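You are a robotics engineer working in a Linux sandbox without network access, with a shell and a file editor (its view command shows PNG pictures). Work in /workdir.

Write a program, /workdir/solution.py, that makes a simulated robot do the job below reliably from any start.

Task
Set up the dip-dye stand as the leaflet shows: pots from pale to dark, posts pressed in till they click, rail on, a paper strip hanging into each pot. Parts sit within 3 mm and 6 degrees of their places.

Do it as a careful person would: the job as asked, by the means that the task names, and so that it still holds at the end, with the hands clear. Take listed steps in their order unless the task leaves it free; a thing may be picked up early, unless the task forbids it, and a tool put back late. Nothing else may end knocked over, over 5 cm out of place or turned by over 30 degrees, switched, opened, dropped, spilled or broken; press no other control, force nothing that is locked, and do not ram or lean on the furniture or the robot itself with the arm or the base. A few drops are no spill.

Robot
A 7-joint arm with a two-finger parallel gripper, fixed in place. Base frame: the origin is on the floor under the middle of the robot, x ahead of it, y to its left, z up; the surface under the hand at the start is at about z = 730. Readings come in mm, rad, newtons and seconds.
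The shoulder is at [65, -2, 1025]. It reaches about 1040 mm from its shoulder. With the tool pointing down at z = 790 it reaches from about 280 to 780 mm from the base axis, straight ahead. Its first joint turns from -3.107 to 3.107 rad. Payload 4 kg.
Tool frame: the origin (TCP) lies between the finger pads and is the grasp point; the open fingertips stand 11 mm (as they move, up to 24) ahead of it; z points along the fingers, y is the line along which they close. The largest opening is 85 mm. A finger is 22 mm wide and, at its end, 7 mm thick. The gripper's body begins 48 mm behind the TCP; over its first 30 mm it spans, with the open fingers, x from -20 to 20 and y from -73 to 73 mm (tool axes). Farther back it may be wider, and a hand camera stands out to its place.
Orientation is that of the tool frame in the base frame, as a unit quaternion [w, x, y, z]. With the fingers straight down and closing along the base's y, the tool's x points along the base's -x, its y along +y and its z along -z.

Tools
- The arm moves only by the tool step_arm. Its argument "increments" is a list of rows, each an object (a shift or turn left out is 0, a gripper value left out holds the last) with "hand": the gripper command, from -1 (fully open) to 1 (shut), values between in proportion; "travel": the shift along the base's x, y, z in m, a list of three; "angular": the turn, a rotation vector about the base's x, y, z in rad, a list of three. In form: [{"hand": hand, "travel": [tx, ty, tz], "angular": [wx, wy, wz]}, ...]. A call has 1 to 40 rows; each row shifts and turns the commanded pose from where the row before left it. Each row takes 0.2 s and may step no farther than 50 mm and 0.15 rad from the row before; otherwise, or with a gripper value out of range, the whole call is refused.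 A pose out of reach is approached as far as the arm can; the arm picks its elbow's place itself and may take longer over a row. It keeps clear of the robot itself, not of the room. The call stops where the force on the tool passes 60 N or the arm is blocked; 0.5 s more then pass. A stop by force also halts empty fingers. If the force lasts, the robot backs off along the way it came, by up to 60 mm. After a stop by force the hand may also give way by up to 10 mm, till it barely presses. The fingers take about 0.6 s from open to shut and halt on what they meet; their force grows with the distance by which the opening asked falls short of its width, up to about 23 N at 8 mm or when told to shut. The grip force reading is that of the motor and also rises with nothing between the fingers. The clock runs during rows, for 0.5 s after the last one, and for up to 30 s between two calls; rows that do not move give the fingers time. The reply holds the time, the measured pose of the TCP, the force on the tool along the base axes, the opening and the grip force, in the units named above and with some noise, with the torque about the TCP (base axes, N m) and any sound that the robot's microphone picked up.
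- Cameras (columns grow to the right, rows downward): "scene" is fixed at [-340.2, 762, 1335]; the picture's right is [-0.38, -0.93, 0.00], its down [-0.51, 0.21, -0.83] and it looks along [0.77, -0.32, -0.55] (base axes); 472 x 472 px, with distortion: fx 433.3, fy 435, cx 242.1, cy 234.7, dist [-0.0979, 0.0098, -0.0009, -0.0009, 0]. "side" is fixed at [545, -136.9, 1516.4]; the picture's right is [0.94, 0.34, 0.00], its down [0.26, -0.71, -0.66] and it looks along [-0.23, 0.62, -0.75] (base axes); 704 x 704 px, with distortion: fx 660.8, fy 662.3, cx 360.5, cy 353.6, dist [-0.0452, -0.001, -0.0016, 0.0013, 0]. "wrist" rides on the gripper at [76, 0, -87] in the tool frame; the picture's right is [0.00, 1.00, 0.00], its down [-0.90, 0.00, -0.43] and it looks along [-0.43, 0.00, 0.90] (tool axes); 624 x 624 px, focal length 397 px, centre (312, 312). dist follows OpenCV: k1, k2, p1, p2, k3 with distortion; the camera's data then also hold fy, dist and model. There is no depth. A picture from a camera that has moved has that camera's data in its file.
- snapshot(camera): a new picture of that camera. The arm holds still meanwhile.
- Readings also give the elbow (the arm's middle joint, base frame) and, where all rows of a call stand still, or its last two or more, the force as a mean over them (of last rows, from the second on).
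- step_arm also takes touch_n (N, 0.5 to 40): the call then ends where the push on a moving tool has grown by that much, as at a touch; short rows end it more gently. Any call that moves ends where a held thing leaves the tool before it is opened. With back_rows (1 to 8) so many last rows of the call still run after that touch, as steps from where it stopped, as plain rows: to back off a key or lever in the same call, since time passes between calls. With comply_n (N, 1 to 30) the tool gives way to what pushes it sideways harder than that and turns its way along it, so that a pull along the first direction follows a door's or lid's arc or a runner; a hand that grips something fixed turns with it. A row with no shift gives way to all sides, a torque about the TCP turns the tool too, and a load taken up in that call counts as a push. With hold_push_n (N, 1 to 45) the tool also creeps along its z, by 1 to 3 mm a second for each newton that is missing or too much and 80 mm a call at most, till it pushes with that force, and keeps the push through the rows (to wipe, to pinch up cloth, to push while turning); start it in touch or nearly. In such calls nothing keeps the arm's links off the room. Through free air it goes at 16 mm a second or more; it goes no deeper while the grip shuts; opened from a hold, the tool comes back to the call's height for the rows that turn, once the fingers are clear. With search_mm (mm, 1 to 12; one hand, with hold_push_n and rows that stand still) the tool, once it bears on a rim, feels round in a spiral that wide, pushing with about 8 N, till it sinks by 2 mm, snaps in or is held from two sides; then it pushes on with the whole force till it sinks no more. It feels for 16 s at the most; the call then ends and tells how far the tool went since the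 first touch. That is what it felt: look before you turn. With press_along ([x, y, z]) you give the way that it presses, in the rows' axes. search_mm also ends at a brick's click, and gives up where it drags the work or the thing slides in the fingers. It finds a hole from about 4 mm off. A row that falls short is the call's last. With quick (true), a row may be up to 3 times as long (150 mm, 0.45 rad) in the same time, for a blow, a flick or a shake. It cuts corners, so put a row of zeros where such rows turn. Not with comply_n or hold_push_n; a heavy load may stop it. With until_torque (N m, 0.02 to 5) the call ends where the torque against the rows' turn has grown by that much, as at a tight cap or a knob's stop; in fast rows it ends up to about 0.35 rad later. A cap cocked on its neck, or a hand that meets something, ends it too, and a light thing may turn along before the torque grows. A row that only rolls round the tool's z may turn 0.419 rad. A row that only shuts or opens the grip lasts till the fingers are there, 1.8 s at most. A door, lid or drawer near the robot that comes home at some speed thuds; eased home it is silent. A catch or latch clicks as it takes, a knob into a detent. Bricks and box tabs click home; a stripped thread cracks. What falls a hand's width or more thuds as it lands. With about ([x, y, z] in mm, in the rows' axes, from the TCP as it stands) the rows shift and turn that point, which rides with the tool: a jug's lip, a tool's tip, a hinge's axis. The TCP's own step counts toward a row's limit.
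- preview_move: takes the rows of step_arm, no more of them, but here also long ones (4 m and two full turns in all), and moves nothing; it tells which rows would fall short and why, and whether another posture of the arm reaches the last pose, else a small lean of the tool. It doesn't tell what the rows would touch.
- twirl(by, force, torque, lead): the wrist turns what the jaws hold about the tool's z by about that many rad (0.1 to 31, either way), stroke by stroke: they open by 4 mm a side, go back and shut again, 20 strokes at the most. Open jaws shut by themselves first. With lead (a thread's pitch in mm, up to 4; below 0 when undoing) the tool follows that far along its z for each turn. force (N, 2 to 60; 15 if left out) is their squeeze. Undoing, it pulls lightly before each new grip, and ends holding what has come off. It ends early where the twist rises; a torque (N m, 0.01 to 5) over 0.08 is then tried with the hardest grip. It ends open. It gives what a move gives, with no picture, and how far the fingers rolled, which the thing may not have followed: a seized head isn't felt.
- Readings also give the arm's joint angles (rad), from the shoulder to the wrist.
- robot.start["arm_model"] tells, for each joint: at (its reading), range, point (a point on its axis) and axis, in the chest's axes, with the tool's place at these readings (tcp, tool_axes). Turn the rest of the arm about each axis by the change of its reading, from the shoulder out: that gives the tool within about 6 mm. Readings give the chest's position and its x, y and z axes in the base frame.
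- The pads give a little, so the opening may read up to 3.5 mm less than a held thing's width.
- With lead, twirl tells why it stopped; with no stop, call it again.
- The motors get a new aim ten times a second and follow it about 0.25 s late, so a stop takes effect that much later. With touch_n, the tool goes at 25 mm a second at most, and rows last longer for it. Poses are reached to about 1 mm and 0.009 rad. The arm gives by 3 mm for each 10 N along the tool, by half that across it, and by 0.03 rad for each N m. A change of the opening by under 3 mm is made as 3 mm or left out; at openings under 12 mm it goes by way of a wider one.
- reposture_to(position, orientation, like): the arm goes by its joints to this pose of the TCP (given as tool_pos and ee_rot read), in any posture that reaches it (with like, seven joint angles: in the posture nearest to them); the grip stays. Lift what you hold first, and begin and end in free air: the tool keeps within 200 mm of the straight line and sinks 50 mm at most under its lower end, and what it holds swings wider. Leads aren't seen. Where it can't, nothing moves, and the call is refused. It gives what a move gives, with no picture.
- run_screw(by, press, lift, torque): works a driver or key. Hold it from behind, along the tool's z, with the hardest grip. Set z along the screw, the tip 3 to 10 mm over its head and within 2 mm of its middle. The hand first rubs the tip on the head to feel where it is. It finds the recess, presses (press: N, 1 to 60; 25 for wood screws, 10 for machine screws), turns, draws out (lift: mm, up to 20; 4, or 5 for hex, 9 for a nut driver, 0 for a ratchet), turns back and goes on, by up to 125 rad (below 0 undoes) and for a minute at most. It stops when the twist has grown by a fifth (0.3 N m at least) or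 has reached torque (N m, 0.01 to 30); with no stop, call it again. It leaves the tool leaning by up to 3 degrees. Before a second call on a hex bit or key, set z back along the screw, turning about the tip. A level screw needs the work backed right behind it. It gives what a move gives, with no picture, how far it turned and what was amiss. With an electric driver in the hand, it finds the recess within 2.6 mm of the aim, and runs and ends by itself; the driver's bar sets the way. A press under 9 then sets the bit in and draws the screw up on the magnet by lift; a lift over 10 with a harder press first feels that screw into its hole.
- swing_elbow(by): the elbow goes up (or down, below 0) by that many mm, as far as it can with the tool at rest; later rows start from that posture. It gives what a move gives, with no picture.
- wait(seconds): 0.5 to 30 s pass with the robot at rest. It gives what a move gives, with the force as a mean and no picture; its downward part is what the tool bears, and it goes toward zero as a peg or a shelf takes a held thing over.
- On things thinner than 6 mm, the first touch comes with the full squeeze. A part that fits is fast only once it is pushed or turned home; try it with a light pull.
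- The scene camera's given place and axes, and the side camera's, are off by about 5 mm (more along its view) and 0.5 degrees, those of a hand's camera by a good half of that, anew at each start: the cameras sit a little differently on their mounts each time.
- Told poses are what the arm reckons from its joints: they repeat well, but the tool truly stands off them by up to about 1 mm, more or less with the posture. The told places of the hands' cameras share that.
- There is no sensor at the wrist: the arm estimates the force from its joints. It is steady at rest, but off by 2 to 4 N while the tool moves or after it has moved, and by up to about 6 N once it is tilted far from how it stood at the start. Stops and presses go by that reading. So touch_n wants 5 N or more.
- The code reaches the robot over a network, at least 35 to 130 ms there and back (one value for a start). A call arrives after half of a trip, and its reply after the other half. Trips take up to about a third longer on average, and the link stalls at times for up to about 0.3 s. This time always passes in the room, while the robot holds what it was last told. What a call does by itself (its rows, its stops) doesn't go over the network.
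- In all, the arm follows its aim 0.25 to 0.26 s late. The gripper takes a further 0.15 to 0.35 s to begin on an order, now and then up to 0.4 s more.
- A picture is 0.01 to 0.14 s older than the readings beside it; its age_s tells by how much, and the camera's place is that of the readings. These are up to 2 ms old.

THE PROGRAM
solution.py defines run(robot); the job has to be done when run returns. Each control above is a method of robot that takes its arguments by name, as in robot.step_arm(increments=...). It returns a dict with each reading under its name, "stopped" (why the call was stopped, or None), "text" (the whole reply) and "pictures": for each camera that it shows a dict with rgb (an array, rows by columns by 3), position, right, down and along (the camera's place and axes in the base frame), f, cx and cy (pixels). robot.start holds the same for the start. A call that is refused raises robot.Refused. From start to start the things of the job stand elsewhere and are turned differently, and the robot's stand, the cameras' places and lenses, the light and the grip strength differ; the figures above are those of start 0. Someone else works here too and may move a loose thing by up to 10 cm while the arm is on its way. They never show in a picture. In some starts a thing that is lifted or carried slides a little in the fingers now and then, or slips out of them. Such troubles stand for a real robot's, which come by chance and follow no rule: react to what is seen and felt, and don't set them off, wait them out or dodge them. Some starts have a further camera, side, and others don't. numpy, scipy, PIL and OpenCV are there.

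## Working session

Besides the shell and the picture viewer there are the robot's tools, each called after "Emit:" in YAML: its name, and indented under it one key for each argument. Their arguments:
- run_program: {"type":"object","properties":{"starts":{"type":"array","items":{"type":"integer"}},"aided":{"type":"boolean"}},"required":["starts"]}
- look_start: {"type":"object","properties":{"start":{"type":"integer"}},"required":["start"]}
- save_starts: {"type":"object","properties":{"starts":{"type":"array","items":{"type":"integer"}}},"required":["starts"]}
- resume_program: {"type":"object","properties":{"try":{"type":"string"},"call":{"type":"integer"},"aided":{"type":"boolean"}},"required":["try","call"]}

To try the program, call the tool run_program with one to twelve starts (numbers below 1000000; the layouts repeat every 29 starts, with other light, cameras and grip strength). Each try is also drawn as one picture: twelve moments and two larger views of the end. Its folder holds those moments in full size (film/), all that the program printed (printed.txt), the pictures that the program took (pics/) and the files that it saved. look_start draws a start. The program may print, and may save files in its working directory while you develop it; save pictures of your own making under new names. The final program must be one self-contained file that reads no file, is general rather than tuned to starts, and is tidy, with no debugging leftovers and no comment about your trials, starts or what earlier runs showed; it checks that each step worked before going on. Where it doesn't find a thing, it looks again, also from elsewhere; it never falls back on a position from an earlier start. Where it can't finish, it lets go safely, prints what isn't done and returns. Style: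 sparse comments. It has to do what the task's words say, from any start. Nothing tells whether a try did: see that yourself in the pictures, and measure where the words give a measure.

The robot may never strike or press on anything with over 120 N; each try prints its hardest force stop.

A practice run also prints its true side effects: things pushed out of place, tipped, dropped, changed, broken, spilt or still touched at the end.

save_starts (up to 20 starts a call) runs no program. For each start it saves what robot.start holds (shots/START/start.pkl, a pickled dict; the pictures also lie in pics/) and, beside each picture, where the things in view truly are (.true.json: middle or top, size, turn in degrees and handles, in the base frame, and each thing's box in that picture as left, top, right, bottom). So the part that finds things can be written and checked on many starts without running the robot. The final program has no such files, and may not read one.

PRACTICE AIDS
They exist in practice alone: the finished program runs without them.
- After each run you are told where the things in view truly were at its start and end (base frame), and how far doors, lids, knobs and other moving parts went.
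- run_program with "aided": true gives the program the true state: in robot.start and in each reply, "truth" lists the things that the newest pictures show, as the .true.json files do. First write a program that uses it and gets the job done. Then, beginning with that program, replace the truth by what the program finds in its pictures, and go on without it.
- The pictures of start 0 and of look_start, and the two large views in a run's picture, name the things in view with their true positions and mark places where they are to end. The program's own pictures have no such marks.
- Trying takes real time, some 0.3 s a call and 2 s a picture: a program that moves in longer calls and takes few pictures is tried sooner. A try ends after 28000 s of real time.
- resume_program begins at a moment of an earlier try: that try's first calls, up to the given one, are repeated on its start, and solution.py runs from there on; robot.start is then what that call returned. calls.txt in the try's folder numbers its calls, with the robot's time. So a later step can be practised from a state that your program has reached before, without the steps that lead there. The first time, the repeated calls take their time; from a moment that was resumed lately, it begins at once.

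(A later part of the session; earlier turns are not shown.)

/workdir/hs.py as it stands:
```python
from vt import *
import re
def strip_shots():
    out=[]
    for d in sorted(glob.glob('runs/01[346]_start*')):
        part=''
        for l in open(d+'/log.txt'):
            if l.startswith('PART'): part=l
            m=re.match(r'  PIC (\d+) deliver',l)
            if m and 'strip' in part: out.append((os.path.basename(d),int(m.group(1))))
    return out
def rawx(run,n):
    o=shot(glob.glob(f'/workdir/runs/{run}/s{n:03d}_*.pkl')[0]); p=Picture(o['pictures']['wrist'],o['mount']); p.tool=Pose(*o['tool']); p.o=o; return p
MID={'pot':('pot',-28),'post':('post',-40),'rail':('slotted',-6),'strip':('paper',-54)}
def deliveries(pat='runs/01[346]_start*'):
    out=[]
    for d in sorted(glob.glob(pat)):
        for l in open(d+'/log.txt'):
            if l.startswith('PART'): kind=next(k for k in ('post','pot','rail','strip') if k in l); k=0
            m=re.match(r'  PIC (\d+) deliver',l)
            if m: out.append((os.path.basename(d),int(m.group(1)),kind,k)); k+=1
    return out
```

```bash
cd /workdir; cat src/c_shapes.py src/d_vision.py
```

```text
# An edge is a row of: point, tangent, the way out of its face, and +1 or -1 if that face is the brighter or darker side.

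def edge_rows(points, tangents, outs, shade):
    points = np.asarray(points, float)
    columns = [np.broadcast_to(c, points.shape) for c in (points, tangents, outs)]
    return np.column_stack(columns + [np.full(len(points), shade)])


def line(a, b, out, step, shade=0):
    a, b = np.array(a, float), np.array(b, float)
    length = np.linalg.norm(b - a)
    count = max(2, round(length / step))
    return edge_rows(a + np.outer((np.arange(count) + 0.5) / count, b - a), (b - a) / length, out, shade)


def circle(x, y, z, radius, count, shade=0, hole=False):
    a = np.arange(count) * 2 * np.pi / count
    radial = np.column_stack([np.cos(a), np.sin(a), 0 * a])
    return edge_rows([x, y, z] + radius * radial, np.cross(UP, radial), -radial if hole else radial, shade)


def rectangle(x, y, z, length, width, step, shade=0, hole=False, corner=1.0, end_step=None):
    a, b, way = length / 2, width / 2, -1 if hole else 1
    sides = []
    for s in (-1, 1):
        sides.append(line([x - a + corner, y + s * b, z], [x + a - corner, y + s * b, z], [0, s * way, 0], step, shade))
        sides.append(line([x + s * a, y - b + corner, z], [x + s * a, y + b - corner, z], [s * way, 0, 0], end_step or step, shade))
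    return np.vstack(sides)


def block(x, y, z):
    return np.array([[a, b, c] for a in x for b in y for c in z], float)


def cylinder(radius, low, high):
    return np.vstack([circle(0, 0, z, radius, 16)[:, :3] for z in (low, high)])


SEATS = PITCH * np.arange(-2, 3)
SWATCH_Y = -36.7
BASE_EDGES = np.vstack(
    [rectangle(0, 0, 0, 360, 96, 6, 1, end_step=3), rectangle(0, SWATCH_Y, 0, 350.4, 17.8, 8, -1, end_step=3)]
    + [circle(x, 0, 0, 22.9, 28, 1, hole=True) for x in SEATS]
    + [circle(x, 0, 0, 6.4, 16, 1, hole=True) for x in (-POST_X, POST_X)]
    + [circle(x + s * 13.7, SWATCH_Y, 0, 6.3, 12, 1)[[0, 1, 11] if s > 0 else [5, 6, 7]] for x in SEATS[:4] for s in (-1, 1)])
RAIL_EDGES = np.vstack(
    [rectangle(0, 0, 0, 352, 28, 5, end_step=3)]
    + [rectangle(x, 0, 0, 23, 5, 3, hole=True, end_step=1) for x in SEATS]
    + [circle(x, 0, 0, 4.8, 12, hole=True) for x in (-POST_X, POST_X)])
POT_EDGES = np.vstack([circle(0, 0, -1.3, 22.9, 48), circle(0, 0, 0, 16.9, 48, hole=True)])
HOLDER_EDGES = np.vstack([rectangle(0, 0, 6, 160, 230, 7), rectangle(-48, 0, 24, 40, 120, 4), rectangle(45, 0, 100, 44, 220, 4)])
CLIP_EDGES = rectangle(0, 0, -0.5, 12.2, 27.0, 1, corner=2.0, end_step=1.5)

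# The origins: base, rail, pot and clip at the middle of their tops, a post at its shoulder, the holder at its foot.
POT_HEIGHT, SEAT_DEPTH = 56.0, 10.0
POST_BODY, PEG, PIN = 86.0, 12.0, 18.0
RAIL_HEIGHT, CLIP_HEIGHT, STRIP_LENGTH = 12.0, 20.0, 108.0
POT_SOLID = cylinder(24, -POT_HEIGHT, 0)
POST_SOLID = np.vstack([cylinder(10, -POST_BODY, 0), cylinder(5, 0, PIN)])
RAIL_SOLID = block((-177, 177), (-15, 15), (-RAIL_HEIGHT, 0))
CLIP_SOLID = block((-8, 8), (-15.5, 15.5), (-CLIP_HEIGHT, 0))
BLADE_SOLID = block((-2, 2), (-11, 11), (-STRIP_LENGTH, -CLIP_HEIGHT))


def outline(z, corners, step, shade=0):
    """A shape that is the same on both sides of the x axis, from the corners (x, y) of one side in rising x."""
    edges = []
    for (x0, y0), (x1, y1) in zip(corners, corners[1:]):
        out = np.array([y0 - y1, x1 - x0, 0]) / np.hypot(x1 - x0, y1 - y0)
        edges += [line([x0, s * y0, z], [x1, s * y1, z], out * [1, s, 1], step, shade) for s in (-1, 1)]
    return np.vstack(edges)


# A lying part keeps its origin, with x towards its foot.
FOOT_FIRST = Pose([0, 0, 0], turn([0, -np.pi / 2, 0]))
LYING_POST_EDGES = np.vstack([outline(0, [(0, 4.5), (0, 8.5)], 1), outline(0, [(1, 9), (85, 9)], 3), outline(0, [(86, 9), (86, 6.5)], 1),
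                              outline(0, [(-PIN, 0), (-PIN, 2.2), (-13, 4), (-1, 4)], 1.5),
                              outline(0, [(87, 6), (95, 6), (98, 4), (98, 0)], 1.5)])
FLAT_STRIP_EDGES = np.vstack([outline(4, [(0, 0), (0, 12), (1.5, 13.5), (19, 13.5)], 2),
                              outline(1, [(23, 10), (98, 10), (108, 5), (108, 0)], 3, 1), outline(6, [(20, 8), (20, 0)], 2, -1)])
EDGEWISE_STRIP_EDGES = np.vstack([rectangle(10, 0, 13, 20, 12, 1.5), outline(10, [(24, 1.5), (98, 1.5)], 3, 1)])


def flanks(eye, radius, low, high, step):
    """The two lines that bound an upright cylinder as seen from eye."""
    far = np.hypot(eye[0], eye[1])
    if far < radius + 5:
        return np.zeros((0, 10))
    front = np.array([eye[0], eye[1], 0]) / far
    outs = [front * radius / far + s * np.cross(UP, front) * np.sqrt(1 - (radius / far) ** 2) for s in (-1, 1)]
    return np.vstack([line(radius * out + low * UP, radius * out + high * UP, out, step) for out in outs])


def near_arc(eye, radius, z, count):
    rim = circle(0, 0, z, radius, count)
    return rim[rim[:, 6:9] @ eye > radius + 5]


def post_edges(eye):
    shoulder = circle(0, 0, 0, 9, 28)
    shoulder = shoulder[shoulder[:, 6:9] @ eye > -0.6 * np.hypot(eye[0], eye[1])]
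    return np.vstack([shoulder, circle(0, 0, PIN, 2.2, 12), near_arc(eye, 9, 0.7 - POST_BODY, 56),
                      flanks(eye, 9, -POST_BODY, -30, 4), flanks(eye, 4, 2, PIN - 5, 3)])


def held_pot_edges(eye):
    """A pot's rim, with what shows of the dye's edge inside it."""
    dye = circle(0, 0, -15.6, 13.8, 48, hole=True)
    at_rim = dye[:, :2] + (eye[:2] - dye[:, :2]) * 15.6 / (eye[2] + 15.6)
    return np.vstack([POT_EDGES, dye[np.linalg.norm(at_rim, axis=1) < 14.5]])


def clip_edges(eye):
    """A clip's top, with the foot of the side that faces the eye."""
    side = np.sign(eye[0])
    foot = line([side * 5.7, -11, -CLIP_HEIGHT], [side * 5.7, 11, -CLIP_HEIGHT], [side, 0, 0], 3)
    return np.vstack([CLIP_EDGES, foot]) if abs(eye[0]) > 25 else CLIP_EDGES


def held_strip_edges(eye):
    """The clip's rear edge and what shows of the paper under it."""
    shown = max(-CLIP_HEIGHT - 6.5 * (eye[2] + CLIP_HEIGHT) / max(eye[0] - 6.5, 1) - 5, -90)
    return np.vstack([line([-6, -11, -0.7], [-6, 11, -0.7], [-1, 0, 0], 2),
                      line([5.7, -7, -CLIP_HEIGHT], [5.7, 7, -CLIP_HEIGHT], [0, 0, -1], 2, -1),
                      line([0.9, -4, -STRIP_LENGTH], [0.9, 4, -STRIP_LENGTH], [0, 0, -1], 0.7, 1)]
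                     + [line([0.5, s * 10, -96], [0.5, s * 10, shown], [0, s, 0], 4, 1) for s in (-1, 1)])


def fingertip(opening):
    """How far the fingertips stand ahead of the TCP."""
    return np.sqrt(57 ** 2 - (opening / 2 - 5) ** 2) - 32.5


def finger_solids(opening):
    tip, half = fingertip(opening), opening / 2
    solids = []
    for s in (-1, 1):
        solids.append(block((-12, 12), (s * half, s * (half + 9)), (tip - 38, tip + 1)))
        solids.append(block((-14, 14), (s * (half + 1), s * (half + 18)), (tip - 45, tip - 15)))
        solids.append(np.vstack([block((-19, 19), (s * (half + 2), s * (half + 45)), (tip - 44,)), block((-19, 19), (s * 8, s * 73), (-60,))]))
    return solids + [block((-30, 19), (-45, 45), (-60, -54))]


class Views:
    """Pictures of one scene, searched and fitted together."""

    def __init__(self, pictures):
        self.pictures = pictures

    def search(self, edges, centre, radius, yaws=(0.0,), cell=2.0, count=1):
        """The level poses within radius of centre at which the picture best shows these edges."""
        size = int(np.linalg.norm(edges[:, :2], axis=1).max() / cell) + 2
        n = fft.next_fast_len(2 * (int(radius / cell) + size) + 1)
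        offsets = (np.arange(n) - n // 2) * cell
        xs, ys = centre[0] + offsets, centre[1] + offsets
        layers = np.round(edges[:, 2] / 4) * 4
        fields = {z: fft.fft2(np.mean([picture.edge_field(xs, ys, centre[2] + edges[layers == z, 2].mean())
                                       for picture in self.pictures], axis=0)) for z in set(layers)}
        best, best_yaw = np.zeros((n, n)), np.zeros((n, n))
        for yaw in yaws:
            spin, total = turn(yaw * UP), 0
            for z, field in fields.items():
                part = edges[layers == z]
                cells = np.round(part[:, :3] @ spin.T / cell).astype(int) % n
                outs = part[:, 6:9] @ spin.T
                stamp = np.zeros((n, n), np.complex64)
                np.add.at(stamp, (cells[:, 1], cells[:, 0]), (outs[:, 0] + 1j * outs[:, 1]) ** 2)
                total = total + field * fft.fft2(stamp).conj()
            score = fft.ifft2(total).real / len(edges)
            best_yaw[score > best] = yaw
            best = np.maximum(best, score)
        best[np.hypot(offsets[None], offsets[:, None]) > radius] = 0
        found = []
        for _ in range(count):
            i, j = np.unravel_index(best.argmax(), best.shape)
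            if best[i, j] < 0.1:
                break
            found.append((best[i, j], Pose.level(xs[j], ys[i], centre[2], best_yaw[i, j])))
            best[np.hypot(xs[None] - xs[j], ys[:, None] - ys[i]) < 20] = 0
        return found

    def fit(self, shape, pose, spread, reaches=(6, 4, 2.5, 2)):
        """Refines pose against the edges; spread is how far each of its own six axes may be off."""
        step, stiffness = np.zeros(6), np.diag(1 / np.square(spread))
        for reach in reaches:
            now = pose.nudged(step)
            edges = [shape(now.inverse()(picture.camera.p)) if callable(shape) else shape for picture in self.pictures]
            measured = [picture.measure(own, now, reach) for picture, own in zip(self.pictures, edges)]
            points, misfit, slope = map(np.concatenate, zip(*measured))
            ok = np.isfinite(misfit)
            rows = levers(points[ok], slope[ok], now)
            change = robust_solve(rows, misfit[ok], reach, stiffness, step)
            step = step + change
        result = pose.nudged(step)
        close = np.abs(misfit[ok] - rows @ change) < 0.9
        result.seen = len(misfit) / sum(map(len, edges))
        result.support = close.sum() / max(len(misfit), 12)
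        return result


class Picture(Views):
    def __init__(self, data, mount=(0,) * 6, hidden=()):
        axes = np.column_stack([data['right'], data['down'], data['along']])
        self.told = Pose(data['position'], Rotation.from_matrix(axes).as_matrix())
        self.camera = self.told.nudged(np.array(mount, float))
        self.focal = np.array([data['f'], data.get('fy', data['f'])])
        self.centre = np.array([data['cx'], data['cy']]) - 0.5
        self.lens = data.get('dist', np.zeros(5))
        self.rgb = cv2.GaussianBlur(np.asarray(data['rgb'], np.float32), (0, 0), 0.7)
        self.clear = np.zeros(self.rgb.shape[:2], np.uint8)
        self.clear[4:-4, 4:-4] = 1
        self.clear = self.without(hidden).clear

    @property
    def pictures(self):
        return [self]

    def without(self, solids):
        """A copy in which what lies behind these convex solids is masked."""
        other = copy.copy(self)
        other.clear = self.clear.copy()
        for solid in solids:
            cv2.fillConvexPoly(other.clear, cv2.convexHull(self.project(solid).round().astype(np.int32)), 0)
        return other

    def project(self, points):
        local = self.camera.inverse()(points)
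        flat = np.clip(local[..., :2] / np.maximum(local[..., 2:], 1.0), -4, 4)
        if np.any(self.lens):
            k1, k2, p1, p2, k3 = self.lens
            x, y = flat[..., 0], flat[..., 1]
            r2 = np.minimum(x * x + y * y, 1.0)
            gain = 1 + r2 * (k1 + r2 * (k2 + r2 * k3))
            flat = np.stack([x * gain + 2 * p1 * x * y + p2 * (r2 + 2 * x * x),
                             y * gain + p1 * (r2 + 2 * y * y) + 2 * p2 * x * y], -1)
        return flat * self.focal + self.centre

    def sample(self, pixels):
        """Colours at a 2D array of pixels, and which of them are in plain view."""
        pixels = pixels.astype(np.float32)
        return (cv2.remap(self.rgb, pixels, None, cv2.INTER_LINEAR, borderMode=cv2.BORDER_REPLICATE),
                cv2.remap(self.clear, pixels, None, cv2.INTER_NEAREST) > 0)

    def colour(self, points):
        rgb, seen = self.sample(self.project(points)[None])
        return np.median(rgb[seen], axis=0) if seen.mean() > 0.3 else None

    def shows(self, points):
        return self.sample(self.project(points)[None])[1].mean()

    def edge_field(self, xs, ys, z):
        """The edges on a level plane, as complex numbers of twice their direction."""
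        fine = [np.repeat(v, 2) + np.tile([-0.25, 0.25], len(v)) * (v[1] - v[0]) for v in (xs, ys)]
        grid = np.stack(np.broadcast_arrays(fine[0][None], fine[1][:, None], z), -1)
        rgb, seen = self.sample(self.project(grid))
        tone = np.log(rgb + 25)
        gx, gy = cv2.Sobel(tone, -1, 1, 0), cv2.Sobel(tone, -1, 0, 1)
        tensor = np.dstack([(gx * gx - gy * gy).sum(2), 2 * (gx * gy).sum(2), (gx * gx + gy * gy).sum(2)])
        tensor *= cv2.erode(seen.astype(np.uint8), np.ones((3, 3)))[..., None]
        tensor = cv2.resize(cv2.GaussianBlur(tensor, (0, 0), 1.0), (len(xs), len(ys)), interpolation=cv2.INTER_AREA)
        return (tensor[..., 0] + 1j * tensor[..., 1]) / (tensor[..., 2] + 0.12)

    def measure(self, edges, pose, reach):
        """For each edge in view: its point, its misfit in pixels (nan if unseen) and that misfit's slope in space."""
        points = pose(edges[:, :3])
        pixels = self.project(points)
        normal = (self.project(points + 0.1 * edges[:, 3:6] @ pose.R.T) - pixels)[:, ::-1] * [1, -1]
        normal /= np.linalg.norm(normal, axis=1, keepdims=True) + 1e-12
        outward = self.project(points + 0.1 * edges[:, 6:9] @ pose.R.T) - pixels
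        normal *= np.where((normal * outward).sum(1) < 0, -1, 1)[:, None]
        ticks = np.arange(-reach - 1.5, reach + 1.6, 0.5)
        rgb, seen = self.sample(pixels[:, None] + ticks[:, None] * normal[:, None])
        middle = len(ticks) // 2
        keep = seen[:, middle - 3:middle + 4].all(1)
        change = (rgb[:, 3:] - rgb[:, :-3]) / (np.sqrt(rgb[:, 3:] + rgb[:, :-3] + 20) / 16)
        strength = np.linalg.norm(change, axis=2) * (edges[:, 9:] * change.sum(2) <= 0) * seen[:, 3:] * seen[:, :-3]
        left, peak, right = strength[:, :-2], strength[:, 1:-1], strength[:, 2:]
        at = ticks[1:-4] + 0.75
        worth = np.where((peak > left) & (peak >= right) & (peak > 7), np.sqrt(peak), 0) * np.exp(-0.5 * (at / reach) ** 2)
        pick = np.arange(len(edges)), worth.argmax(1)
        bend = np.minimum(left[pick] - 2 * peak[pick] + right[pick], -1e-6)
        misfit = np.where(worth[pick] > 0, at[pick[1]] + 0.25 * (left[pick] - right[pick]) / bend, np.nan)
        local = self.camera.inverse()(points)
        slope = np.column_stack([normal, -(normal * local[:, :2]).sum(1) / local[:, 2]]) * self.focal[0] / local[:, 2:]
        return points[keep], misfit[keep], slope[keep] @ self.camera.R.T


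def levers(points, slope, pose):
    local, slope = pose.inverse()(points), slope @ pose.R
    return np.hstack([slope, np.cross(local, slope)])


def robust_solve(rows, misfit, reach, stiffness, strain):
    change = np.zeros(len(strain))
    for scale in np.array([0.8, 0.5, 0.35, 0.25, 0.25, 0.25]) * reach:
        weighted = rows.T / (1 + ((misfit - rows @ change) / scale) ** 2) ** 2 / (1 + scale ** 2)
        change = np.linalg.solve(weighted @ rows + stiffness, weighted @ misfit - stiffness @ strain)
    return change


def spread(shift, height, tilt, yaw):
    return np.array([shift, shift, height, *np.radians([tilt, tilt, yaw])])


def calibrate(pictures, base):
    """The hand camera's error of mounting, the base's pose and the worst view's support, from views of the base."""
    sigma = np.r_[4, 4, 8, [0.01] * 3, spread(20, 0.3, 0.02, 5), [0.25] * 3 * len(pictures)]
    stiffness, state = np.diag(10 / sigma ** 2), np.zeros(len(sigma))
    for reach in (12, 8, 5, 3, 2, 2):
        rows, misfits, support = [], [], []
        for i, picture in enumerate(pictures):
            own = slice(12 + 3 * i, 15 + 3 * i)
            picture.camera = picture.told.nudged(state[:6])
            pose = base.nudged(state[6:12]).shifted(state[own])
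            points, misfit, slope = picture.measure(BASE_EDGES, pose, reach)
            support.append((np.abs(misfit) < 1).sum() / max(len(misfit), 50))
            ok = np.isfinite(misfit)
            part = np.zeros((ok.sum(), len(state)))
            part[:, :6] = -levers(points[ok], slope[ok], picture.camera)
            part[:, 6:12] = levers(points[ok], slope[ok], pose)
            part[:, own] = slope[ok]
            rows.append(part)
            misfits.append(misfit[ok])
        state += robust_solve(np.vstack(rows), np.concatenate(misfits), reach, stiffness, state)
    return state[:6], base.nudged(state[6:12]), min(support)
```

```bash
cd /workdir; cat src/e_parts.py
```

```text
def facing(pose):
    """The same pose or its half turn, whichever the wrist reaches better."""
    return pose.turned(np.pi * round(wrap(azimuth(pose.p) + 0.5 - pose.yaw) / np.pi))


class Part:
    """A part's x axis is the heading of the hand that holds it.

    pad is the point of the tool that goes to its point grip; feet are the points that enter its place,
    by entry; it is carried with them at level, and looked at gap over its place and back from it.
    """
    pad, grip = np.array([0, 0, 5.0]), np.array([0, 0, -12.0])
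    lean, pace, gap, back, squeeze = 15, 40, 14.0, 0.0, 0.0
    home = (310, 0)
    keyed = False

    def __init__(self, name, x, z, yaw):
        self.name, self.place = name, Pose.level(x, 0, z, yaw)

    def tool_for(self, pose):
        """The grasp with the least lean that the arm can also lift from."""
        for lean in np.radians(np.arange(self.lean, 41, 2)):
            R = attitude(pose.yaw, lean)
            tool = Pose(pose(self.grip) - R @ self.pad, R)
            if overreach(tool.lifted(max(self.hover, self.draw))) < -12 or not self.lean:
                break
        return tool

    def turned_for_grasp(self, pose, others):
        return facing(pose.levelled())

    def choose(self, found, pending):
        return min(found, key=lambda pose: np.linalg.norm(pose.p - SHOULDER), default=None)

    def spot(self, picture, centre):
        """Such parts in their holder."""
        for _, guess in picture.search(HOLDER_EDGES, [*centre[:2], TABLE], 220, np.radians(np.arange(0, 360, 3)), 3.0, 3):
            holder = picture.fit(HOLDER_EDGES, guess, spread(4, 0.5, 0.05, 2))
            log('   holder', round(_, 2), fmt(holder))  #DBG
            if holder.support > 0.55:
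                fits = [picture.fit(self.edges, holder @ Pose.level(*at, np.pi / 2), spread(1.5, 0.5, 0.3, 2), (4, 2.5, 2))
                        for at in self.stored]
                log('   in holder', [round(f.support, 2) for f in fits])  #DBG
                return [pose for pose in fits if pose.support > self.proof]
        return []


class Pot(Part):
    width, opening, hover, draw, pace = 45.0, 63.0, 60.0, 20.0, 30
    feet, entry, slack, level = np.array([[0, 0, -POT_HEIGHT]]), SEAT_DEPTH, 0.7, TABLE + 84
    edges, held_edges, solids, proof = POT_EDGES, staticmethod(held_pot_edges), [POT_SOLID], 0.6
    home = (-320, 45)
    # Hue in degrees, chroma and brightness, from pale to dark.
    TONES = [(55, 20, 225), (52, 150, 215), (25, 145, 220), (-1, 112, 178), (0, 30, 100)]

    def __init__(self, name, index):
        super().__init__(name, SEATS[index], POT_HEIGHT - SEAT_DEPTH, 0)
        self.tone = self.TONES[index]

    def mismatch(self, rgb):
        (red, green, blue), (hue, chroma, brightness) = rgb, self.tone
        off_hue = wrap(np.arctan2(np.sqrt(3) * (green - blue), 2 * red - green - blue) - np.radians(hue))
        return ((off_hue * min(chroma, np.ptp(rgb)) / 14) ** 2 + ((np.sqrt(np.ptp(rgb)) - np.sqrt(chroma)) / 1.5) ** 2
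                + (np.log(max(rgb) / brightness) / 0.2) ** 2)

    def spot(self, picture, centre):
        found = []
        for score, guess in picture.search(POT_EDGES, [*centre[:2], TABLE + 60], 260, count=10):
            pose = picture.fit(POT_EDGES, guess, spread(3, 3, 0.1, 0.1))
            pose.colour = picture.colour(pose(circle(0, 0, 0, 20, 40)[:, :3]))
            if score > 0.3: log('   pot', round(score, 2), fmt(pose), pose.colour)  #DBG
            if score > 0.45 and pose.support > self.proof and pose.colour is not None:
                found.append(pose)
        return found

    def choose(self, found, pending):
        pots = [part for part in pending if isinstance(part, Pot)]
        costs = np.array([[pot.mismatch(pose.colour) for pose in found] for pot in pots]).reshape(len(pots), -1)
        log('   costs', costs.round(0).tolist())  #DBG
        return next((found[j] for i, j in zip(*linear_sum_assignment(costs)) if pots[i] is self and costs[i, j] < 40), None)

    def turned_for_grasp(self, pose, others):
        """Turned so that the fingers keep clear of the other pots."""
        def crowding(swing):
            fingers = Pose.level(*pose.p, azimuth(pose.p) + swing)([[0, -38, 0], [0, 38, 0]])
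            room = min([np.linalg.norm(fingers - other.p, axis=1).min() for other in others] + [50])
            return 3 * abs(swing) - room
        return Pose.level(*pose.p, azimuth(pose.p) + min(np.radians(np.arange(-60, 91, 10)), key=crowding))


class Post(Part):
    width, opening, hover, draw, back = 18.0, 34.0, 75.0, 25.0, 16.0
    feet, entry, slack, level = np.array([[0, 0, -POST_BODY - PEG]]), PEG, 0.45, TABLE + 138
    edges = held_edges = staticmethod(post_edges)
    solids, proof = [POST_SOLID], 0.5
    stored = [(-48, y, 109) for y in (-35, 35)]


class Rail(Part):
    width, opening, hover, draw, pace = 28.0, 45.0, 60.0, 15.0, 30
    pad, grip, lean = np.array([0, 0, 20.5]), np.array([0, 0, -6.0]), 0
    feet, entry, slack, level = np.array([[x, 0, -RAIL_HEIGHT] for x in (-POST_X, POST_X)]), PIN, 0.9, TABLE + 143
    edges = held_edges = RAIL_EDGES
    solids, proof = [RAIL_SOLID], 0.5
    home = (15, 110)
    keyed = True

    def spot(self, picture, centre):
        guesses = picture.search(RAIL_EDGES, [*centre[:2], TABLE + RAIL_HEIGHT], 200, np.radians(np.arange(0, 180, 1.5)), count=3)
        fits = [picture.fit(RAIL_EDGES, guess, spread(3, 0.5, 0.05, 1)) for _, guess in guesses]
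        log('   rails', [(round(g[0], 2), fmt(f)) for g, f in zip(guesses, fits)])  #DBG
        return [pose for pose in fits if pose.support > 0.75 and pose.seen > 0.7][:1]


class Strip(Part):
    width, opening, squeeze, hover, draw = 27.5, 40.0, 21.5, 55.0, 96.0
    pad, grip = np.array([-3, 0, 19.0]), np.array([0, 0, -10.0])
    feet, entry, slack, level = np.array([[0, 0, -STRIP_LENGTH]]), STRIP_LENGTH - CLIP_HEIGHT, 0.6, TABLE + 152
    edges, held_edges = staticmethod(clip_edges), staticmethod(held_strip_edges)
    solids, proof, gap = [CLIP_SOLID, BLADE_SOLID], 0.45, 28.0
    stored = [(45, 42 * k, 120) for k in range(-2, 3)]
    keyed = True


RAIL = Rail('the rail', 0, POST_BODY + RAIL_HEIGHT, 0)
PARTS = ([Pot(f'the {name} pot', i) for i, name in enumerate(('cream', 'yellow', 'orange', 'red', 'brown'))]
         + [Post(f'the post at the {end} end', x, POST_BODY, np.pi / 2) for end, x in (('pale', -POST_X), ('dark', POST_X))]
         + [RAIL]
         + [Strip(f'strip {i + 1}', x, POST_BODY + RAIL_HEIGHT + CLIP_HEIGHT, np.pi / 2) for i, x in enumerate(SEATS)])
```

```bash
cd /workdir; cat src/f_job.py
```

```text
SAFE = TABLE + 180
LOOKOUTS = [(0, 60), (-320, 0), (320, 0), (-200, 180), (200, 180), (-180, -130), (180, -130), (-480, 0), (480, 0)]


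class Job:
    def __init__(self, robot):
        self.robot, self.arm = robot, Arm(robot)
        self.mount = np.zeros(6)
        self.base = None
        self.placed = []
        self.loose = {}
        self.hold = self.source = None

    def snap(self):
        reply = self.robot.snapshot(camera='wrist')
        keep(inspect.stack()[1].function, reply, tool=(self.arm.tool.p, self.arm.tool.R), width=self.arm.width, mount=self.mount, base=self.base and (self.base.p, self.base.R), hold=self.hold and (self.hold.p, self.hold.R))  #DBG
        return Picture(reply['pictures']['wrist'], self.mount)

    def fingers(self):
        return [self.arm.tool(solid) for solid in finger_solids(self.arm.width)]

    def solids(self, kinds=Part):
        return [(self.base @ part.place)(solid) for part in self.placed if isinstance(part, kinds) for solid in part.solids]

    def look_at(self, point, heading, distance):
        for lean in np.radians(np.arange(22, 51, 4)):
            R = attitude(heading, lean)
            tool = Pose(point - R @ (distance * CAMERA_AXIS + CAMERA_AT), R)
            if overreach(tool) < -10:
                break
        self.arm.travel(tool, SAFE, opening=85)
        return self.snap().without(self.fingers())

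    def guesses_at_base(self):
        """Where the base may be: by the fixed cameras, then by looking round with the hand's."""
        yaws = np.radians(np.arange(0, 360, 3))
        if self.base is not None:
            yield self.base.p
        for camera in ('scene', 'side'):
            if camera in self.robot.start['pictures']:
                picture = Picture(self.robot.snapshot(camera=camera)['pictures'][camera])
                for score, pose in picture.search(BASE_EDGES, [*self.robot.start['tool_pos'][:2], BASE_TOP], 600, yaws, 4.0):
                    log(' fixed', camera, score, fmt(pose))  #DBG
                    yield pose.p
        for swing in (0, -0.6, 0.6, -1.2, 1.2):
            yield turn((azimuth(self.robot.start['tool_pos']) + swing) * UP) @ [560, 0, BASE_TOP]

    def find_base(self):
        """Finds the base and, from four views of it, how the hand's camera sits."""
        for centre in self.guesses_at_base():
            pictures = [self.look_at(centre, azimuth(centre), 400).without(self.solids() if self.placed else [])]
            found = pictures[0].search(BASE_EDGES, centre, 220, np.radians(np.arange(0, 360, 2)), 3.0)
            log(' base search', [(s, fmt(p)) for s, p in found])  #DBG
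            if not found or found[0][0] < 0.3:
                continue
            self.base = found[0][1]
            heading = facing(self.base.turned(np.pi / 2)).yaw
            for swing, distance in ((-1.2, 260), (0, 230), (1.2, 260)):
                pictures.append(self.look_at(self.base.p, heading + swing, distance).without(self.solids()))
            mount, base, support = calibrate(pictures, self.base)
            log(' calibrated', mount[:3], np.degrees(mount[3:]), fmt(base), support, true_of(base, 'base'))  #DBG
            if support > 0.7:
                self.mount, self.base = mount, base
                return
        raise Trouble('the base was not found')

    def site(self, picture, part):
        """Where the picture shows this part's place to be."""
        prior = Pose.level(*self.base.p[:2], BASE_TOP, self.base.yaw)
        base = picture.without(self.solids()).fit(BASE_EDGES, prior, spread(1.5, 0.5, 0.02, 0.3))
        log('   base', fmt(base), true_of(base, 'base'))  #DBG
        if base.support < 0.65:
            raise Trouble('the base is not where it was')
        self.base = base
        if isinstance(part, Strip):
            rail = picture.without(self.solids(Strip)).fit(RAIL_EDGES, base @ RAIL.place, spread(1, 0.5, 0.05, 0.3), (4, 2.5, 2))
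            log('   rail', fmt(rail), true_of(rail, 'slotted'))  #DBG
            if rail.support < 0.45:
                raise Trouble('the rail is not where it was')
            base = rail @ RAIL.place.inverse()
        return facing(base @ part.place)

    def find(self, part):
        pending = [other for other in PARTS if other not in self.placed]
        loose = self.loose.setdefault(type(part), [])
        pose = part.choose(loose, pending)
        for lookout in [part.home] + LOOKOUTS:
            if pose is not None:
                break
            centre = self.base([*lookout, 20])
            picture = self.look_at(centre, azimuth(centre), 380)
            loose[:] = [seen for seen in part.spot(picture, centre)
                        if all(seen.apart(self.base @ other.place) > 15 for other in self.placed if type(other) is type(part))]
            pose = part.choose(loose, pending)
        if pose is None:
            raise Trouble('it was not found')
        loose.remove(pose)
        return part.turned_for_grasp(pose, loose)

    def recognise(self, part, pose):
        seen = self.snap().without(self.fingers()).fit(part.edges, pose, spread(3, 3, 0.3, 3 if part.keyed else 0.1), (10, 6, 4, 2.5, 2))
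        log('   recognise', fmt(seen), (seen.p - pose.p).round(1), true_of(seen, part))  #DBG
        if seen.support < part.proof or seen.seen < 0.25:
            raise Trouble('it is not where it was')
        return seen.levelled()

    def fetch(self, part):
        arm = self.arm
        pose = self.find(part)
        arm.travel(part.tool_for(pose).lifted(part.hover), SAFE, opening=part.opening)
        for _ in range(3):
            before, pose = pose, self.recognise(part, pose)
            if pose.apart(before) < 1.5:
                break
        arm.go(part.tool_for(pose), step=7, touch_n=8)
        pose = self.recognise(part, pose)
        if np.linalg.norm(part.tool_for(pose).p - arm.tool.p) > 1.2:
            arm.go(part.tool_for(pose), step=3, touch_n=8)
        arm.fingers(part.squeeze)
        self.source, self.hold = pose, arm.tool.inverse() @ pose
        self.hold.p[1] = 0
        self.feel_hold(part)
        arm.go(arm.aim.lifted(part.draw), step=20)

    def feel_hold(self, part):
        if abs(self.arm.width - part.width) > 4:
            raise Trouble('it is not in the fingers')

    def see_hold(self, picture, part):
        """Measures how the part sits in the fingers, where it may have slid or turned."""
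        self.feel_hold(part)
        freedom = np.r_[3, 0.5, 3, np.radians([0.5, 2, 0.3])]
        expected = self.arm.tool @ self.hold
        seen = picture.fit(part.held_edges, expected, freedom)
        log('   held', fmt(seen), (expected.inverse() @ seen).p, np.degrees(turn_of(expected.R.T @ seen.R)), true_of(seen, part))  #DBG
        if seen.support < 0.75:
            slides = [expected @ Pose(part.grip + [x, 0, z], turn([0, pitch, 0])) @ Pose(-part.grip)
                      for x in (-4, 0, 4) for z in (-15, -10, -5, 0, 5) for pitch in np.radians([-9, -6, -3, 0, 3, 6, 9])]
            best = max((picture.fit(part.held_edges, slide, freedom, (5, 3, 2)) for slide in slides), key=lambda fit: fit.support * fit.seen)
            log('   slid', fmt(best), (expected.inverse() @ best).p, np.degrees(turn_of(expected.R.T @ best.R)))  #DBG
            seen = best if best.support > seen.support + 0.08 else seen
        if seen.support < 0.4:
            raise Trouble('it cannot be made out in the fingers')
        self.hold = self.arm.tool.inverse() @ seen
        return picture.without(self.fingers() + [seen(solid) for solid in part.solids])

    def deliver(self, part):
        arm = self.arm

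        def lookout(place):
            return place @ Pose([-part.back, 0, part.entry + part.gap]) @ self.hold.inverse()

        place = facing(self.base @ part.place)
        spare = part.level - place(part.feet[0])[2] - part.entry - part.gap
        arm.travel(lookout(place).lifted(spare), lookout(place).p[2] + spare, step=part.pace)
        for _ in range(9):
            place = self.site(self.see_hold(self.snap(), part), part)
            over = lookout(place)
            log('   miss', round(self.miss(part, over), 2), 'above', round(arm.tool.p[2] - over.p[2], 1))  #DBG
            if self.miss(part, over) > 4 or arm.tool.p[2] > over.p[2] + 10:
                arm.go(over.lifted(max(arm.tool.p[2] - over.p[2], 0)), over, step=7, touch_n=8)
            elif self.seat(part, place @ self.hold.inverse()):
                return
            else:
                arm.go(arm.aim.lifted(over.p[2] - arm.tool.p[2]), over, step=15)
        raise Trouble('it would not go into its place')

    def miss(self, part, goal):
        feet = self.hold(part.feet)
        return np.linalg.norm((goal(feet) - self.arm.tool(feet))[:, :2], axis=1).max()

    def seat(self, part, goal):
        """Lowers the part into its place and tells whether it went all the way."""
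        arm = self.arm
        arm.go(goal.lifted(part.entry + 7), step=15)
        log('   steer', round(self.miss(part, goal), 2))  #DBG
        for gap in (4, 3, 2.5, 2):
            arm.steer(goal.lifted(part.entry + gap), self.hold(part.feet.mean(0)))
            log('   steer', round(self.miss(part, goal), 2))  #DBG
            if self.miss(part, goal) < part.slack:
                break
        arm.sink(arm.tool.p[2] - goal.p[2] + 6, 7, 10 if part.entry > 20 else 30)
        if 4 < arm.tool.p[2] - goal.p[2] < part.entry + 3 and not isinstance(part, Strip):
            log('   caught', round(arm.tool.p[2] - goal.p[2], 1), 'miss', round(self.miss(part, goal), 2))  #DBG
            arm.grope()
        self.feel_hold(part)
        log('   short', round(arm.tool.p[2] - goal.p[2], 1), 'miss', round(self.miss(part, goal), 2))  #DBG
        return arm.tool.p[2] - goal.p[2] < 4

    def press_home(self, part):
        """Presses a post that has not clicked yet with the shut fingertips on its pin."""
        arm = self.arm
        for force in (30, 40):
            if 'snap' in arm.heard:
                return
            place = self.site(self.look(part), part)
            R = attitude(place.yaw, 0)
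            over = Pose(place([0, 0, PIN + 8]) - R @ [0, 3, fingertip(0)], R)
            arm.travel(over.lifted(25), SAFE, opening=0)
            arm.go(over)
            arm.sink(35, force, 35)
            self.let_go(part)
        if 'snap' not in arm.heard:
            raise Trouble('it did not click')

    def let_go(self, part):
        if self.hold is not None:
            self.arm.fingers(part.opening)
            self.hold = None
        rise = max(part.hover if self.arm.aim.p[2] < SAFE else 0, SAFE - self.arm.aim.p[2])
        self.arm.go(within_reach(self.arm.aim.lifted(rise)), step=35)

    def sits(self, picture, part):
        place = self.site(picture.without([(self.base @ part.place)(solid) for solid in part.solids]), part)
        seen = picture.fit(part.edges, place, spread(2, 1, 0.5, 3 if part.keyed else 0.1))
        off = place.inverse() @ seen
        log('   sits', fmt(seen), off.p, np.degrees([off.yaw, off.tilt]), true_of(seen, part))  #DBG
        return seen.support > part.proof * 0.9 and np.linalg.norm(off.p) < 3 and max(abs(off.yaw), off.tilt) < np.radians(5.5)

    def look(self, part):
        place = facing(self.base @ part.place)
        return self.look_at(place.p, place.yaw, 330 if part is RAIL else 220)

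    def install(self, part, again):
        if not (again and self.sits(self.look(part), part)):
            self.fetch(part)
            self.arm.heard = ''
            self.deliver(part)
            if isinstance(part, Post) and 'snap' not in self.arm.heard:
                self.arm.sink(18, 25, 18)
            self.let_go(part)
            if not self.sits(self.snap().without(self.fingers()), part):
                raise Trouble('it does not sit in its place')
        if isinstance(part, Post):
            self.press_home(part)
        self.placed.append(part)

    def recover(self, part):
        self.loose.clear()
        arm = self.arm
        if self.hold is not None and abs(arm.width - part.width) < 4:
            goal = self.source @ self.hold.inverse()
            level = goal.p[2] + part.level - self.source(part.feet[0])[2]
            arm.travel(goal.lifted(part.draw), level, step=part.pace)
            arm.sink(part.draw + 5, 8)
        self.let_go(part)

    def do(self):
        self.find_base()
        for part in PARTS:
            if part in self.placed: continue  #DBG
            for attempt in range(4):
                log('PART', part.name, attempt)  #DBG
                try:
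                    self.install(part, attempt > 0)
                    break
                except Trouble as trouble:
                    log('TROUBLE', trouble)  #DBG
                    print('TROUBLE', part.name, trouble)  #DBG
                    self.recover(part)
                    if 'not found' in str(trouble): raise  #DBG
                    if 'base' in str(trouble):
                        self.find_base()
            else:
                raise Trouble(part.name)


def run(robot):
    job = Job(robot)
    if SKIP: job.placed = PARTS[:SKIP]; job.base = Pose.level(*SKIP_BASE)  #DBG
    try:
        job.do()
    except Trouble as trouble:
        print('Not done:', trouble)
```

View /workdir/start0/pics/000_side.png

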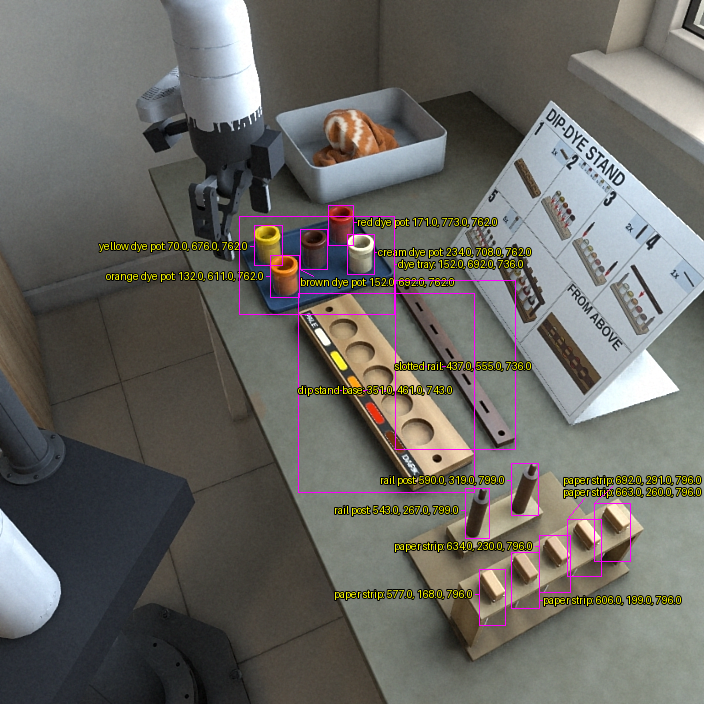

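```bash
cd /workdir; cat vt.py summ.sh errs.py dev.py; ls; ls runs | tail -30; cat start0/pics/000_side.true.json 2>/dev/null | head -c 3000
```

```text
import sys,glob,time,os
from dev import load,shot,sheet,json
for f in sorted(glob.glob('/workdir/src/[acde]_*.py')): exec(open(f).read())
def log(*a): print(*a)
np.set_printoptions(suppress=True,linewidth=200,precision=2)
def tool_of(o):
    if 'tool' in o: return Pose(*o['tool']),o['width']
    if 'ee_rot' in o:
        w,x,y,z=o['ee_rot']; return Pose(o['tool_pos'],Rotation.from_quat([x,y,z,w]).as_matrix()),o['width']
    d=o['pictures']['wrist']; a=np.arcsin(.43)
    cam=Picture(d).told
    return cam@Pose(CAMERA_AT,np.array([[0,-np.cos(a),-np.sin(a)],[1,0,0],[0,-np.sin(a),np.cos(a)]])).inverse(),85
def wrist(o,mount=(0,)*6):
    T,w=tool_of(o); p=Picture(o['pictures']['wrist'],mount,[T(s) for s in finger_solids(w)]); p.tool=T; return p
def get(run,n,mount=(0,)*6):
    o=shot(glob.glob(f'/workdir/runs/{run}*/s{n:03d}_*.pkl')[0]); p=wrist(o,o.get('mount',mount) if not np.any(mount) else mount); p.o=o; return p
def truth(o,name): return [t for t in o['truth'] if name in t['name'] and 'yaw' in t]
def draw(pic,items,crop=None,k=1,reach=2):
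    im=np.clip(pic.rgb[:,:,::-1]*(0.6+0.4*pic.clear[...,None]),0,255).astype(np.uint8)
    x0=y0=0
    if crop is not None:
        c=pic.project(crop[0]); x0,y0=[int(np.clip(v-crop[1]/2,0,im.shape[0]-crop[1])) for v in c]; im=im[y0:y0+crop[1],x0:x0+crop[1]]
    im=cv2.resize(im,None,fx=k,fy=k,interpolation=cv2.INTER_CUBIC)
    for shape,pose in items:
        e=shape(pose.inverse()(pic.camera.p)) if callable(shape) else shape
        P,m,_=pic.measure(e,pose,reach)
        for q,r in zip(pic.project(P) if len(P) else [],m):
            cv2.circle(im,tuple((((q-[x0,y0]+.5)*k-.5)*16).astype(int)),16,(0,255,0) if abs(r)<.9 else (0,0,255),-1,cv2.LINE_AA,4)
    return im
def fmt(P): return '%s yaw %.2f tilt %.2f seen %.2f sup %.2f'%(P.p.round(1),np.degrees(P.yaw),np.degrees(P.tilt),getattr(P,'seen',0),getattr(P,'support',0))
def state(p):
    o=p.o; B=Pose(*o['base']) if o.get('base') else None; H=p.tool@Pose(*o['hold']) if o.get('hold') else None
    return B,H
def raw(run,n):
    o=shot(glob.glob(f'/workdir/runs/{run}*/s{n:03d}_*.pkl')[0]); p=Picture(o['pictures']['wrist'],o['mount']); p.tool=Pose(*o['tool']); p.o=o; return p
def crop(p,pt,sz,k):
    c=p.project(pt); x0,y0=[int(np.clip(v-sz/2,0,624-sz)) for v in c]
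    return cv2.resize(p.o['pictures']['wrist']['rgb'][y0:y0+sz,x0:x0+sz,::-1],None,fx=k,fy=k,interpolation=cv2.INTER_CUBIC)
#!/bin/bash
# usage: summ.sh RUNDIR pattern
grep -E "${2:-PART|TROUBLE|slid|caught|heard|stopped in}" $1/log.txt | sed 's/ q \[.*\] t / t /; s/ err \[.* F / F /; s/np.float64//g'| cut -c1-${3:-200}
from hs import *
def errs(pat):
    R={}
    for d in sorted(glob.glob(pat)):
        T={}; fs=sorted(glob.glob(d+'/s*.pkl'))
        bases=[]
        for f in fs:
            if 'install' not in f: continue
            o=load(f)
            b=truth(o,'base')
            if not b: continue
            b=b[0]; 
            Bv=Pose(*o['base']); B=Pose.level(*b['centre'][:2],756,Bv.yaw)
            for t in truth(o,''):
                k={'dye pot':'pot','rail post':'post','slotted':'rail','paper':'strip'}
                k=next((v for a,v in k.items() if a in t['name']),None)
                if not k: continue
                p=B.inverse()(t['centre'])
                xs={'pot':SEATS,'strip':SEATS,'post':[-162,162],'rail':[0]}[k]
                x=min(xs,key=lambda x:abs(p[0]-x))
                if np.hypot(p[0]-x,p[1])<8: T[k,x]=[p[0]-x,p[1],wrap(np.radians(t['yaw'])-B.yaw,np.pi)*57.3,t['tilt']]
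        for (k,x),v in T.items(): R.setdefault(k,[]).append(v)
    for k,v in R.items():
        v=np.array(v); print(k,len(v),'mean',v.mean(0),'sd',v.std(0),'max',np.sort(np.hypot(v[:,0],v[:,1]))[-4:],'yaw',abs(v[:,2]).max().round(1),'tilt',v[:,3].max())
if __name__=='__main__':
    for p in sys.argv[1:]: errs(p)
import numpy as np, cv2, pickle, json
def load(f): return pickle.load(open(f,'rb'))
def loadpic(f):
    d=json.load(open(f.replace('.png','.json')))
    for k in ('position','right','down','along','dist'):
        if k in d: d[k]=np.array(d[k],float)
    d['rgb']=cv2.imread(f)[:,:,::-1].copy()
    return d
def proj(pic,P):
    d=np.asarray(P,float)-pic['position']
    z=d@pic['along']; x=d@pic['right']/z; y=d@pic['down']/z
    if 'dist' in pic:
        k1,k2,p1,p2,k3=pic['dist']; r2=x*x+y*y; g=1+k1*r2+k2*r2**2+k3*r2**3
        x,y=x*g+2*p1*x*y+p2*(r2+2*x*x),y*g+p1*(r2+2*y*y)+2*p2*x*y
    return np.stack([pic['f']*x+pic['cx'],pic.get('fy',pic['f'])*y+pic['cy']],-1)
def ray(pic,uv):
    uv=np.asarray(uv,float)
    return pic['along']+((uv[...,0:1]-pic['cx'])*pic['right']+(uv[...,1:2]-pic['cy'])*pic['down'])/pic['f']
def onz(pic,uv,z):
    r=ray(pic,uv); return pic['position']+r*((z-pic['position'][2])/r[...,2:3])
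def rect(pic,c,ex,ey,w,h,s=4,grid=10):
    xs=(np.arange(int(w*s))-w*s/2+.5)/s; ys=(np.arange(int(h*s))-h*s/2+.5)/s
    P=np.array(c,float)+xs[None,:,None]*np.array(ex)+(-ys[:,None,None])*np.array(ey)
    uv=proj(pic,P).astype(np.float32)
    im=cv2.remap(pic['rgb'][:,:,::-1].copy(),uv[...,0],uv[...,1],cv2.INTER_CUBIC)
    if grid:
        for x in range(-int(w/2/grid)*grid,int(w/2)+1,grid):
            X=int((x+w/2)*s); cv2.line(im,(X,0),(X,8),(0,255,0),1)
            if x%(2*grid)==0: cv2.putText(im,str(x),(X-10,20),0,.35,(0,255,0),1)
        for y in range(-int(h/2/grid)*grid,int(h/2)+1,grid):
            Y=int((-y+h/2)*s); cv2.line(im,(0,Y),(8,Y),(0,255,0),1); cv2.putText(im,str(y),(10,Y+4),0,.35,(0,255,0),1)
    return im
def ax(deg):
    a=np.radians(deg); return np.array([np.cos(a),np.sin(a),0]),np.array([-np.sin(a),np.cos(a),0])
import glob, os
def shot(f):
    r=load(f)
    for p in r['pictures'].values(): p['rgb']=cv2.imdecode(p['rgb'],1)
    return r
def sheet(ims,cols,out,sz=None,labels=None):
    ims=[cv2.resize(i,(sz,sz),interpolation=cv2.INTER_AREA) if sz else np.ascontiguousarray(i) for i in ims]
    if labels:
        for i,l in zip(ims,labels): cv2.putText(i,str(l),(3,14),0,.45,(0,255,255),1)
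    while len(ims)%cols: ims.append(np.zeros_like(ims[0]))
    cv2.imwrite(out,np.vstack([np.hstack(ims[i:i+cols]) for i in range(0,len(ims),cols)]))
def show(run,nums,cols=3,sz=None,out='pics/a.png'):
    fs=[glob.glob(f'runs/{run}/s{n:03d}_*.pkl')[0] for n in nums]
    sheet([list(shot(f)['pictures'].values())[0]['rgb'][:,:,::-1] for f in fs],cols,out,sz,[os.path.basename(f)[:-4] for f in fs])
build.sh
cal1.py
dev.py
errs.py
hs.py
hs2.py
lib0.py
pics
runs
shots
show.py
show2.py
solution.py
src
src_v1
start0
summ.sh
vt.py
012_start2
013_start3
013_start4
013_start5
013_start6
014_start10
014_start11
014_start12
014_start13
014_start14
014_start15
014_start16
014_start17
014_start18
014_start7
014_start8
014_start9
015_start12
016_start19
016_start20
016_start21
016_start22
016_start23
016_start24
016_start25
016_start26
016_start27
016_start29
016_start30
016_start31
```

```bash
cd /workdir; grep -n -B6 -A3 "left the tool" runs/014_start10/log.txt | cut -c1-260; echo ======; grep -n -B8 -A3 "left the tool" runs/014_start14/log.txt | cut -c1-260; echo; grep -l "left the tool" runs/*/log.txt
```

```text
500-  PIC 71 recognise
501-   recognise [555.6 264.3 849.3] yaw 29.68 tilt 0.00 seen 1.00 sup 0.83 [-0.7  1.  -0.6] TRUE paper [556.0, 264.0, 796.0] yaw -60.0 tilt 0
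502-  send 11 {'touch_n': 8} None to [553.9 263.3 858.4] err [0.1 0.4 0. ] [-0.01  0.25  0.14] F [-0.2, 0.4, 0.1] w 40.3 q [ 0.   0.8 -0.7  1.7  0.8  0.7 -0.6] t 389.3 
503-  PIC 72 recognise
504-   recognise [555.8 264.3 849.5] yaw 29.44 tilt 0.02 seen 1.00 sup 0.85 [ 0.1 -0.   0.3] TRUE paper [556.0, 264.0, 796.0] yaw -60.0 tilt 0
505-  fingers 0 w 25.9 28.5 F [-0.2, 0.3, 0.3] [553.9 263.7 858.2] 
506:  send 7 {} None to [553.9 263.3 954.4] err [-0.2  0.1  0. ] [-0.01  0.25  0.14] F [-0.9, -0.3, -0.9] w 0.0 q [-0.   0.7 -0.9  1.5  0.6  1.  -0.5] t 392.8 stopped in row 7: the held thing left the tool; the commanded pose is now the measured one
507-TROUBLE the arm was stopped on its way
508-  fingers 40.0 w 40.0 0.0 F [-0.9, -0.3, -0.7] [553.7 263.4 954.1] 
509-  send 1 {} None to [553.7 263.4 954.4] err [ 0.   0.  -0.3] [-0.  0.  0.] F [-0.9, -0.4, -0.7] w 40.0 q [-0.   0.7 -0.9  1.5  0.6  1.  -0.5] t 394.9 
--
523-  send 11 {'touch_n': 8} None to [554.7 262.4 857.4] err [ 0.9 -0.2 -0.3] [ 0.24 -0.05 -0.17] F [-1.4, 0.0, -0.8] w 40.9 q [ 0.1  0.8 -0.7  1.7  0.8  0.7 -0.6] t 405.5 
524-  PIC 76 recognise
525-   recognise [556.6 265.1 850.1] yaw 25.96 tilt 0.01 seen 1.00 sup 0.72 [0.  1.8 1.9] TRUE paper [557.0, 264.0, 796.0] yaw -63.0 tilt 0
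526-  send 3 {'touch_n': 8} None to [554.7 264.2 859.3] err [ 0.4 -0.6  0.2] [ 0.3  -0.03  0.18] F [-1.3, 0.0, -0.8] w 40.9 q [ 0.1  0.7 -0.7  1.7  0.8  0.7 -0.6] t 406.9 
527-  fingers 0 w 25.9 28.8 F [-1.3, 0.0, -0.8] [555.2 263.6 859.4] 
528-  send 7 {} None to [554.7 264.2 955.3] err [ 1.  -0.3  0.1] [ 0.3  -0.03  0.18] F [-0.4, 0.5, -0.3] w 25.9 q [-0.   0.6 -0.8  1.5  0.6  1.  -0.5] t 410.1 
529:  send 12 {} None to [306.6 397.8 999.3] err [ 39.  -21.3   0.4] [ 0.06 -0.36 -4.78] F [-0.3, 0.5, 0.1] w 0.0 q [ 0.2  0.4 -1.1  1.7  0.6  1.  -0.5] t 412.6 heard: thud | stopped in row 11: the held thing left the tool; the commanded pose is now the measur
530-TROUBLE the arm was stopped on its way
531-  fingers 40.0 w 40.0 0.0 F [-0.7, 0.6, 0.0] [345.4 376.7 999.6] 
532-  send 1 {} None to [345.6 376.5 999.7] err [-0.2  0.2 -0.1] [-0.15  0.05 -0.01] F [-0.7, 0.6, 0.0] w 40.0 q [ 0.2  0.4 -1.1  1.7  0.6  1.  -0.5] t 414.6 
======
242-  PIC 38 recognise
243-   recognise [558.8 274.9 837.7] yaw 41.01 tilt 0.14 seen 1.00 sup 0.87 [ 0.2 -0.  -1.5] TRUE rail [560.0, 275.0, 799.0] yaw -49.0 tilt 0
244-  send 15 {'touch_n': 8} None to [557.8 274.  830.5] err [-0.7  0.4 -0.6] [ 0.13  0.08 -0.02] F [1.0, 0.3, -1.2] w 34.3 q [ 0.3  0.7 -0.3  1.7  0.2  0.5  0.1] t 189.1 
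245-  PIC 39 recognise
246-   recognise [558.8 274.5 838.1] yaw 41.01 tilt 0.14 seen 1.00 sup 0.90 [ 0.  -0.3  0.4] TRUE rail [560.0, 275.0, 799.0] yaw -49.0 tilt 0
247-  send 1 {'touch_n': 8} None to [557.9 273.7 830.9] err [-0.5  0.7 -0.5] [ 0.13  0.08 -0.02] F [1.3, 0.3, -1.2] w 34.3 q [ 0.3  0.7 -0.3  1.7  0.2  0.5  0.1] t 190.1 
248-  fingers 0 w 18.0 32.1 F [1.4, 0.2, -1.3] [557.4 274.3 830.4] 
249-  send 2 {} None to [557.9 273.7 855.9] err [-0.9  0.4 -0.1] [ 0.18 -0.02 -0.14] F [0.5, -0.7, -0.7] w 18.0 q [ 0.3  0.7 -0.3  1.6  0.2  0.6  0.1] t 192.6 
250:  send 8 {} None to [470.1 307.1 958.3] err [-0.1  0.5 -0.3] [0.12 0.11 0.08] F [0.2, 0.0, -0.3] w 0.0 q [ 0.3  0.4 -0.4  1.7  0.1  0.8  0.2] t 195.0 stopped in row 8: the held thing left the tool; the commanded pose is now the measured one
251-TROUBLE the arm was stopped on its way
252-  fingers 34.0 w 34.1 0.2 F [0.2, 0.1, -0.4] [470.  307.6 957.9] 
253-  send 1 {} None to [470.  307.6 958. ] err [ 0.   0.  -0.1] [ 0. -0.  0.] F [0.2, 0.1, -0.4] w 34.1 q [ 0.3  0.4 -0.4  1.7  0.1  0.8  0.2] t 197.1 

runs/014_start10/log.txt
runs/014_start14/log.txt
```

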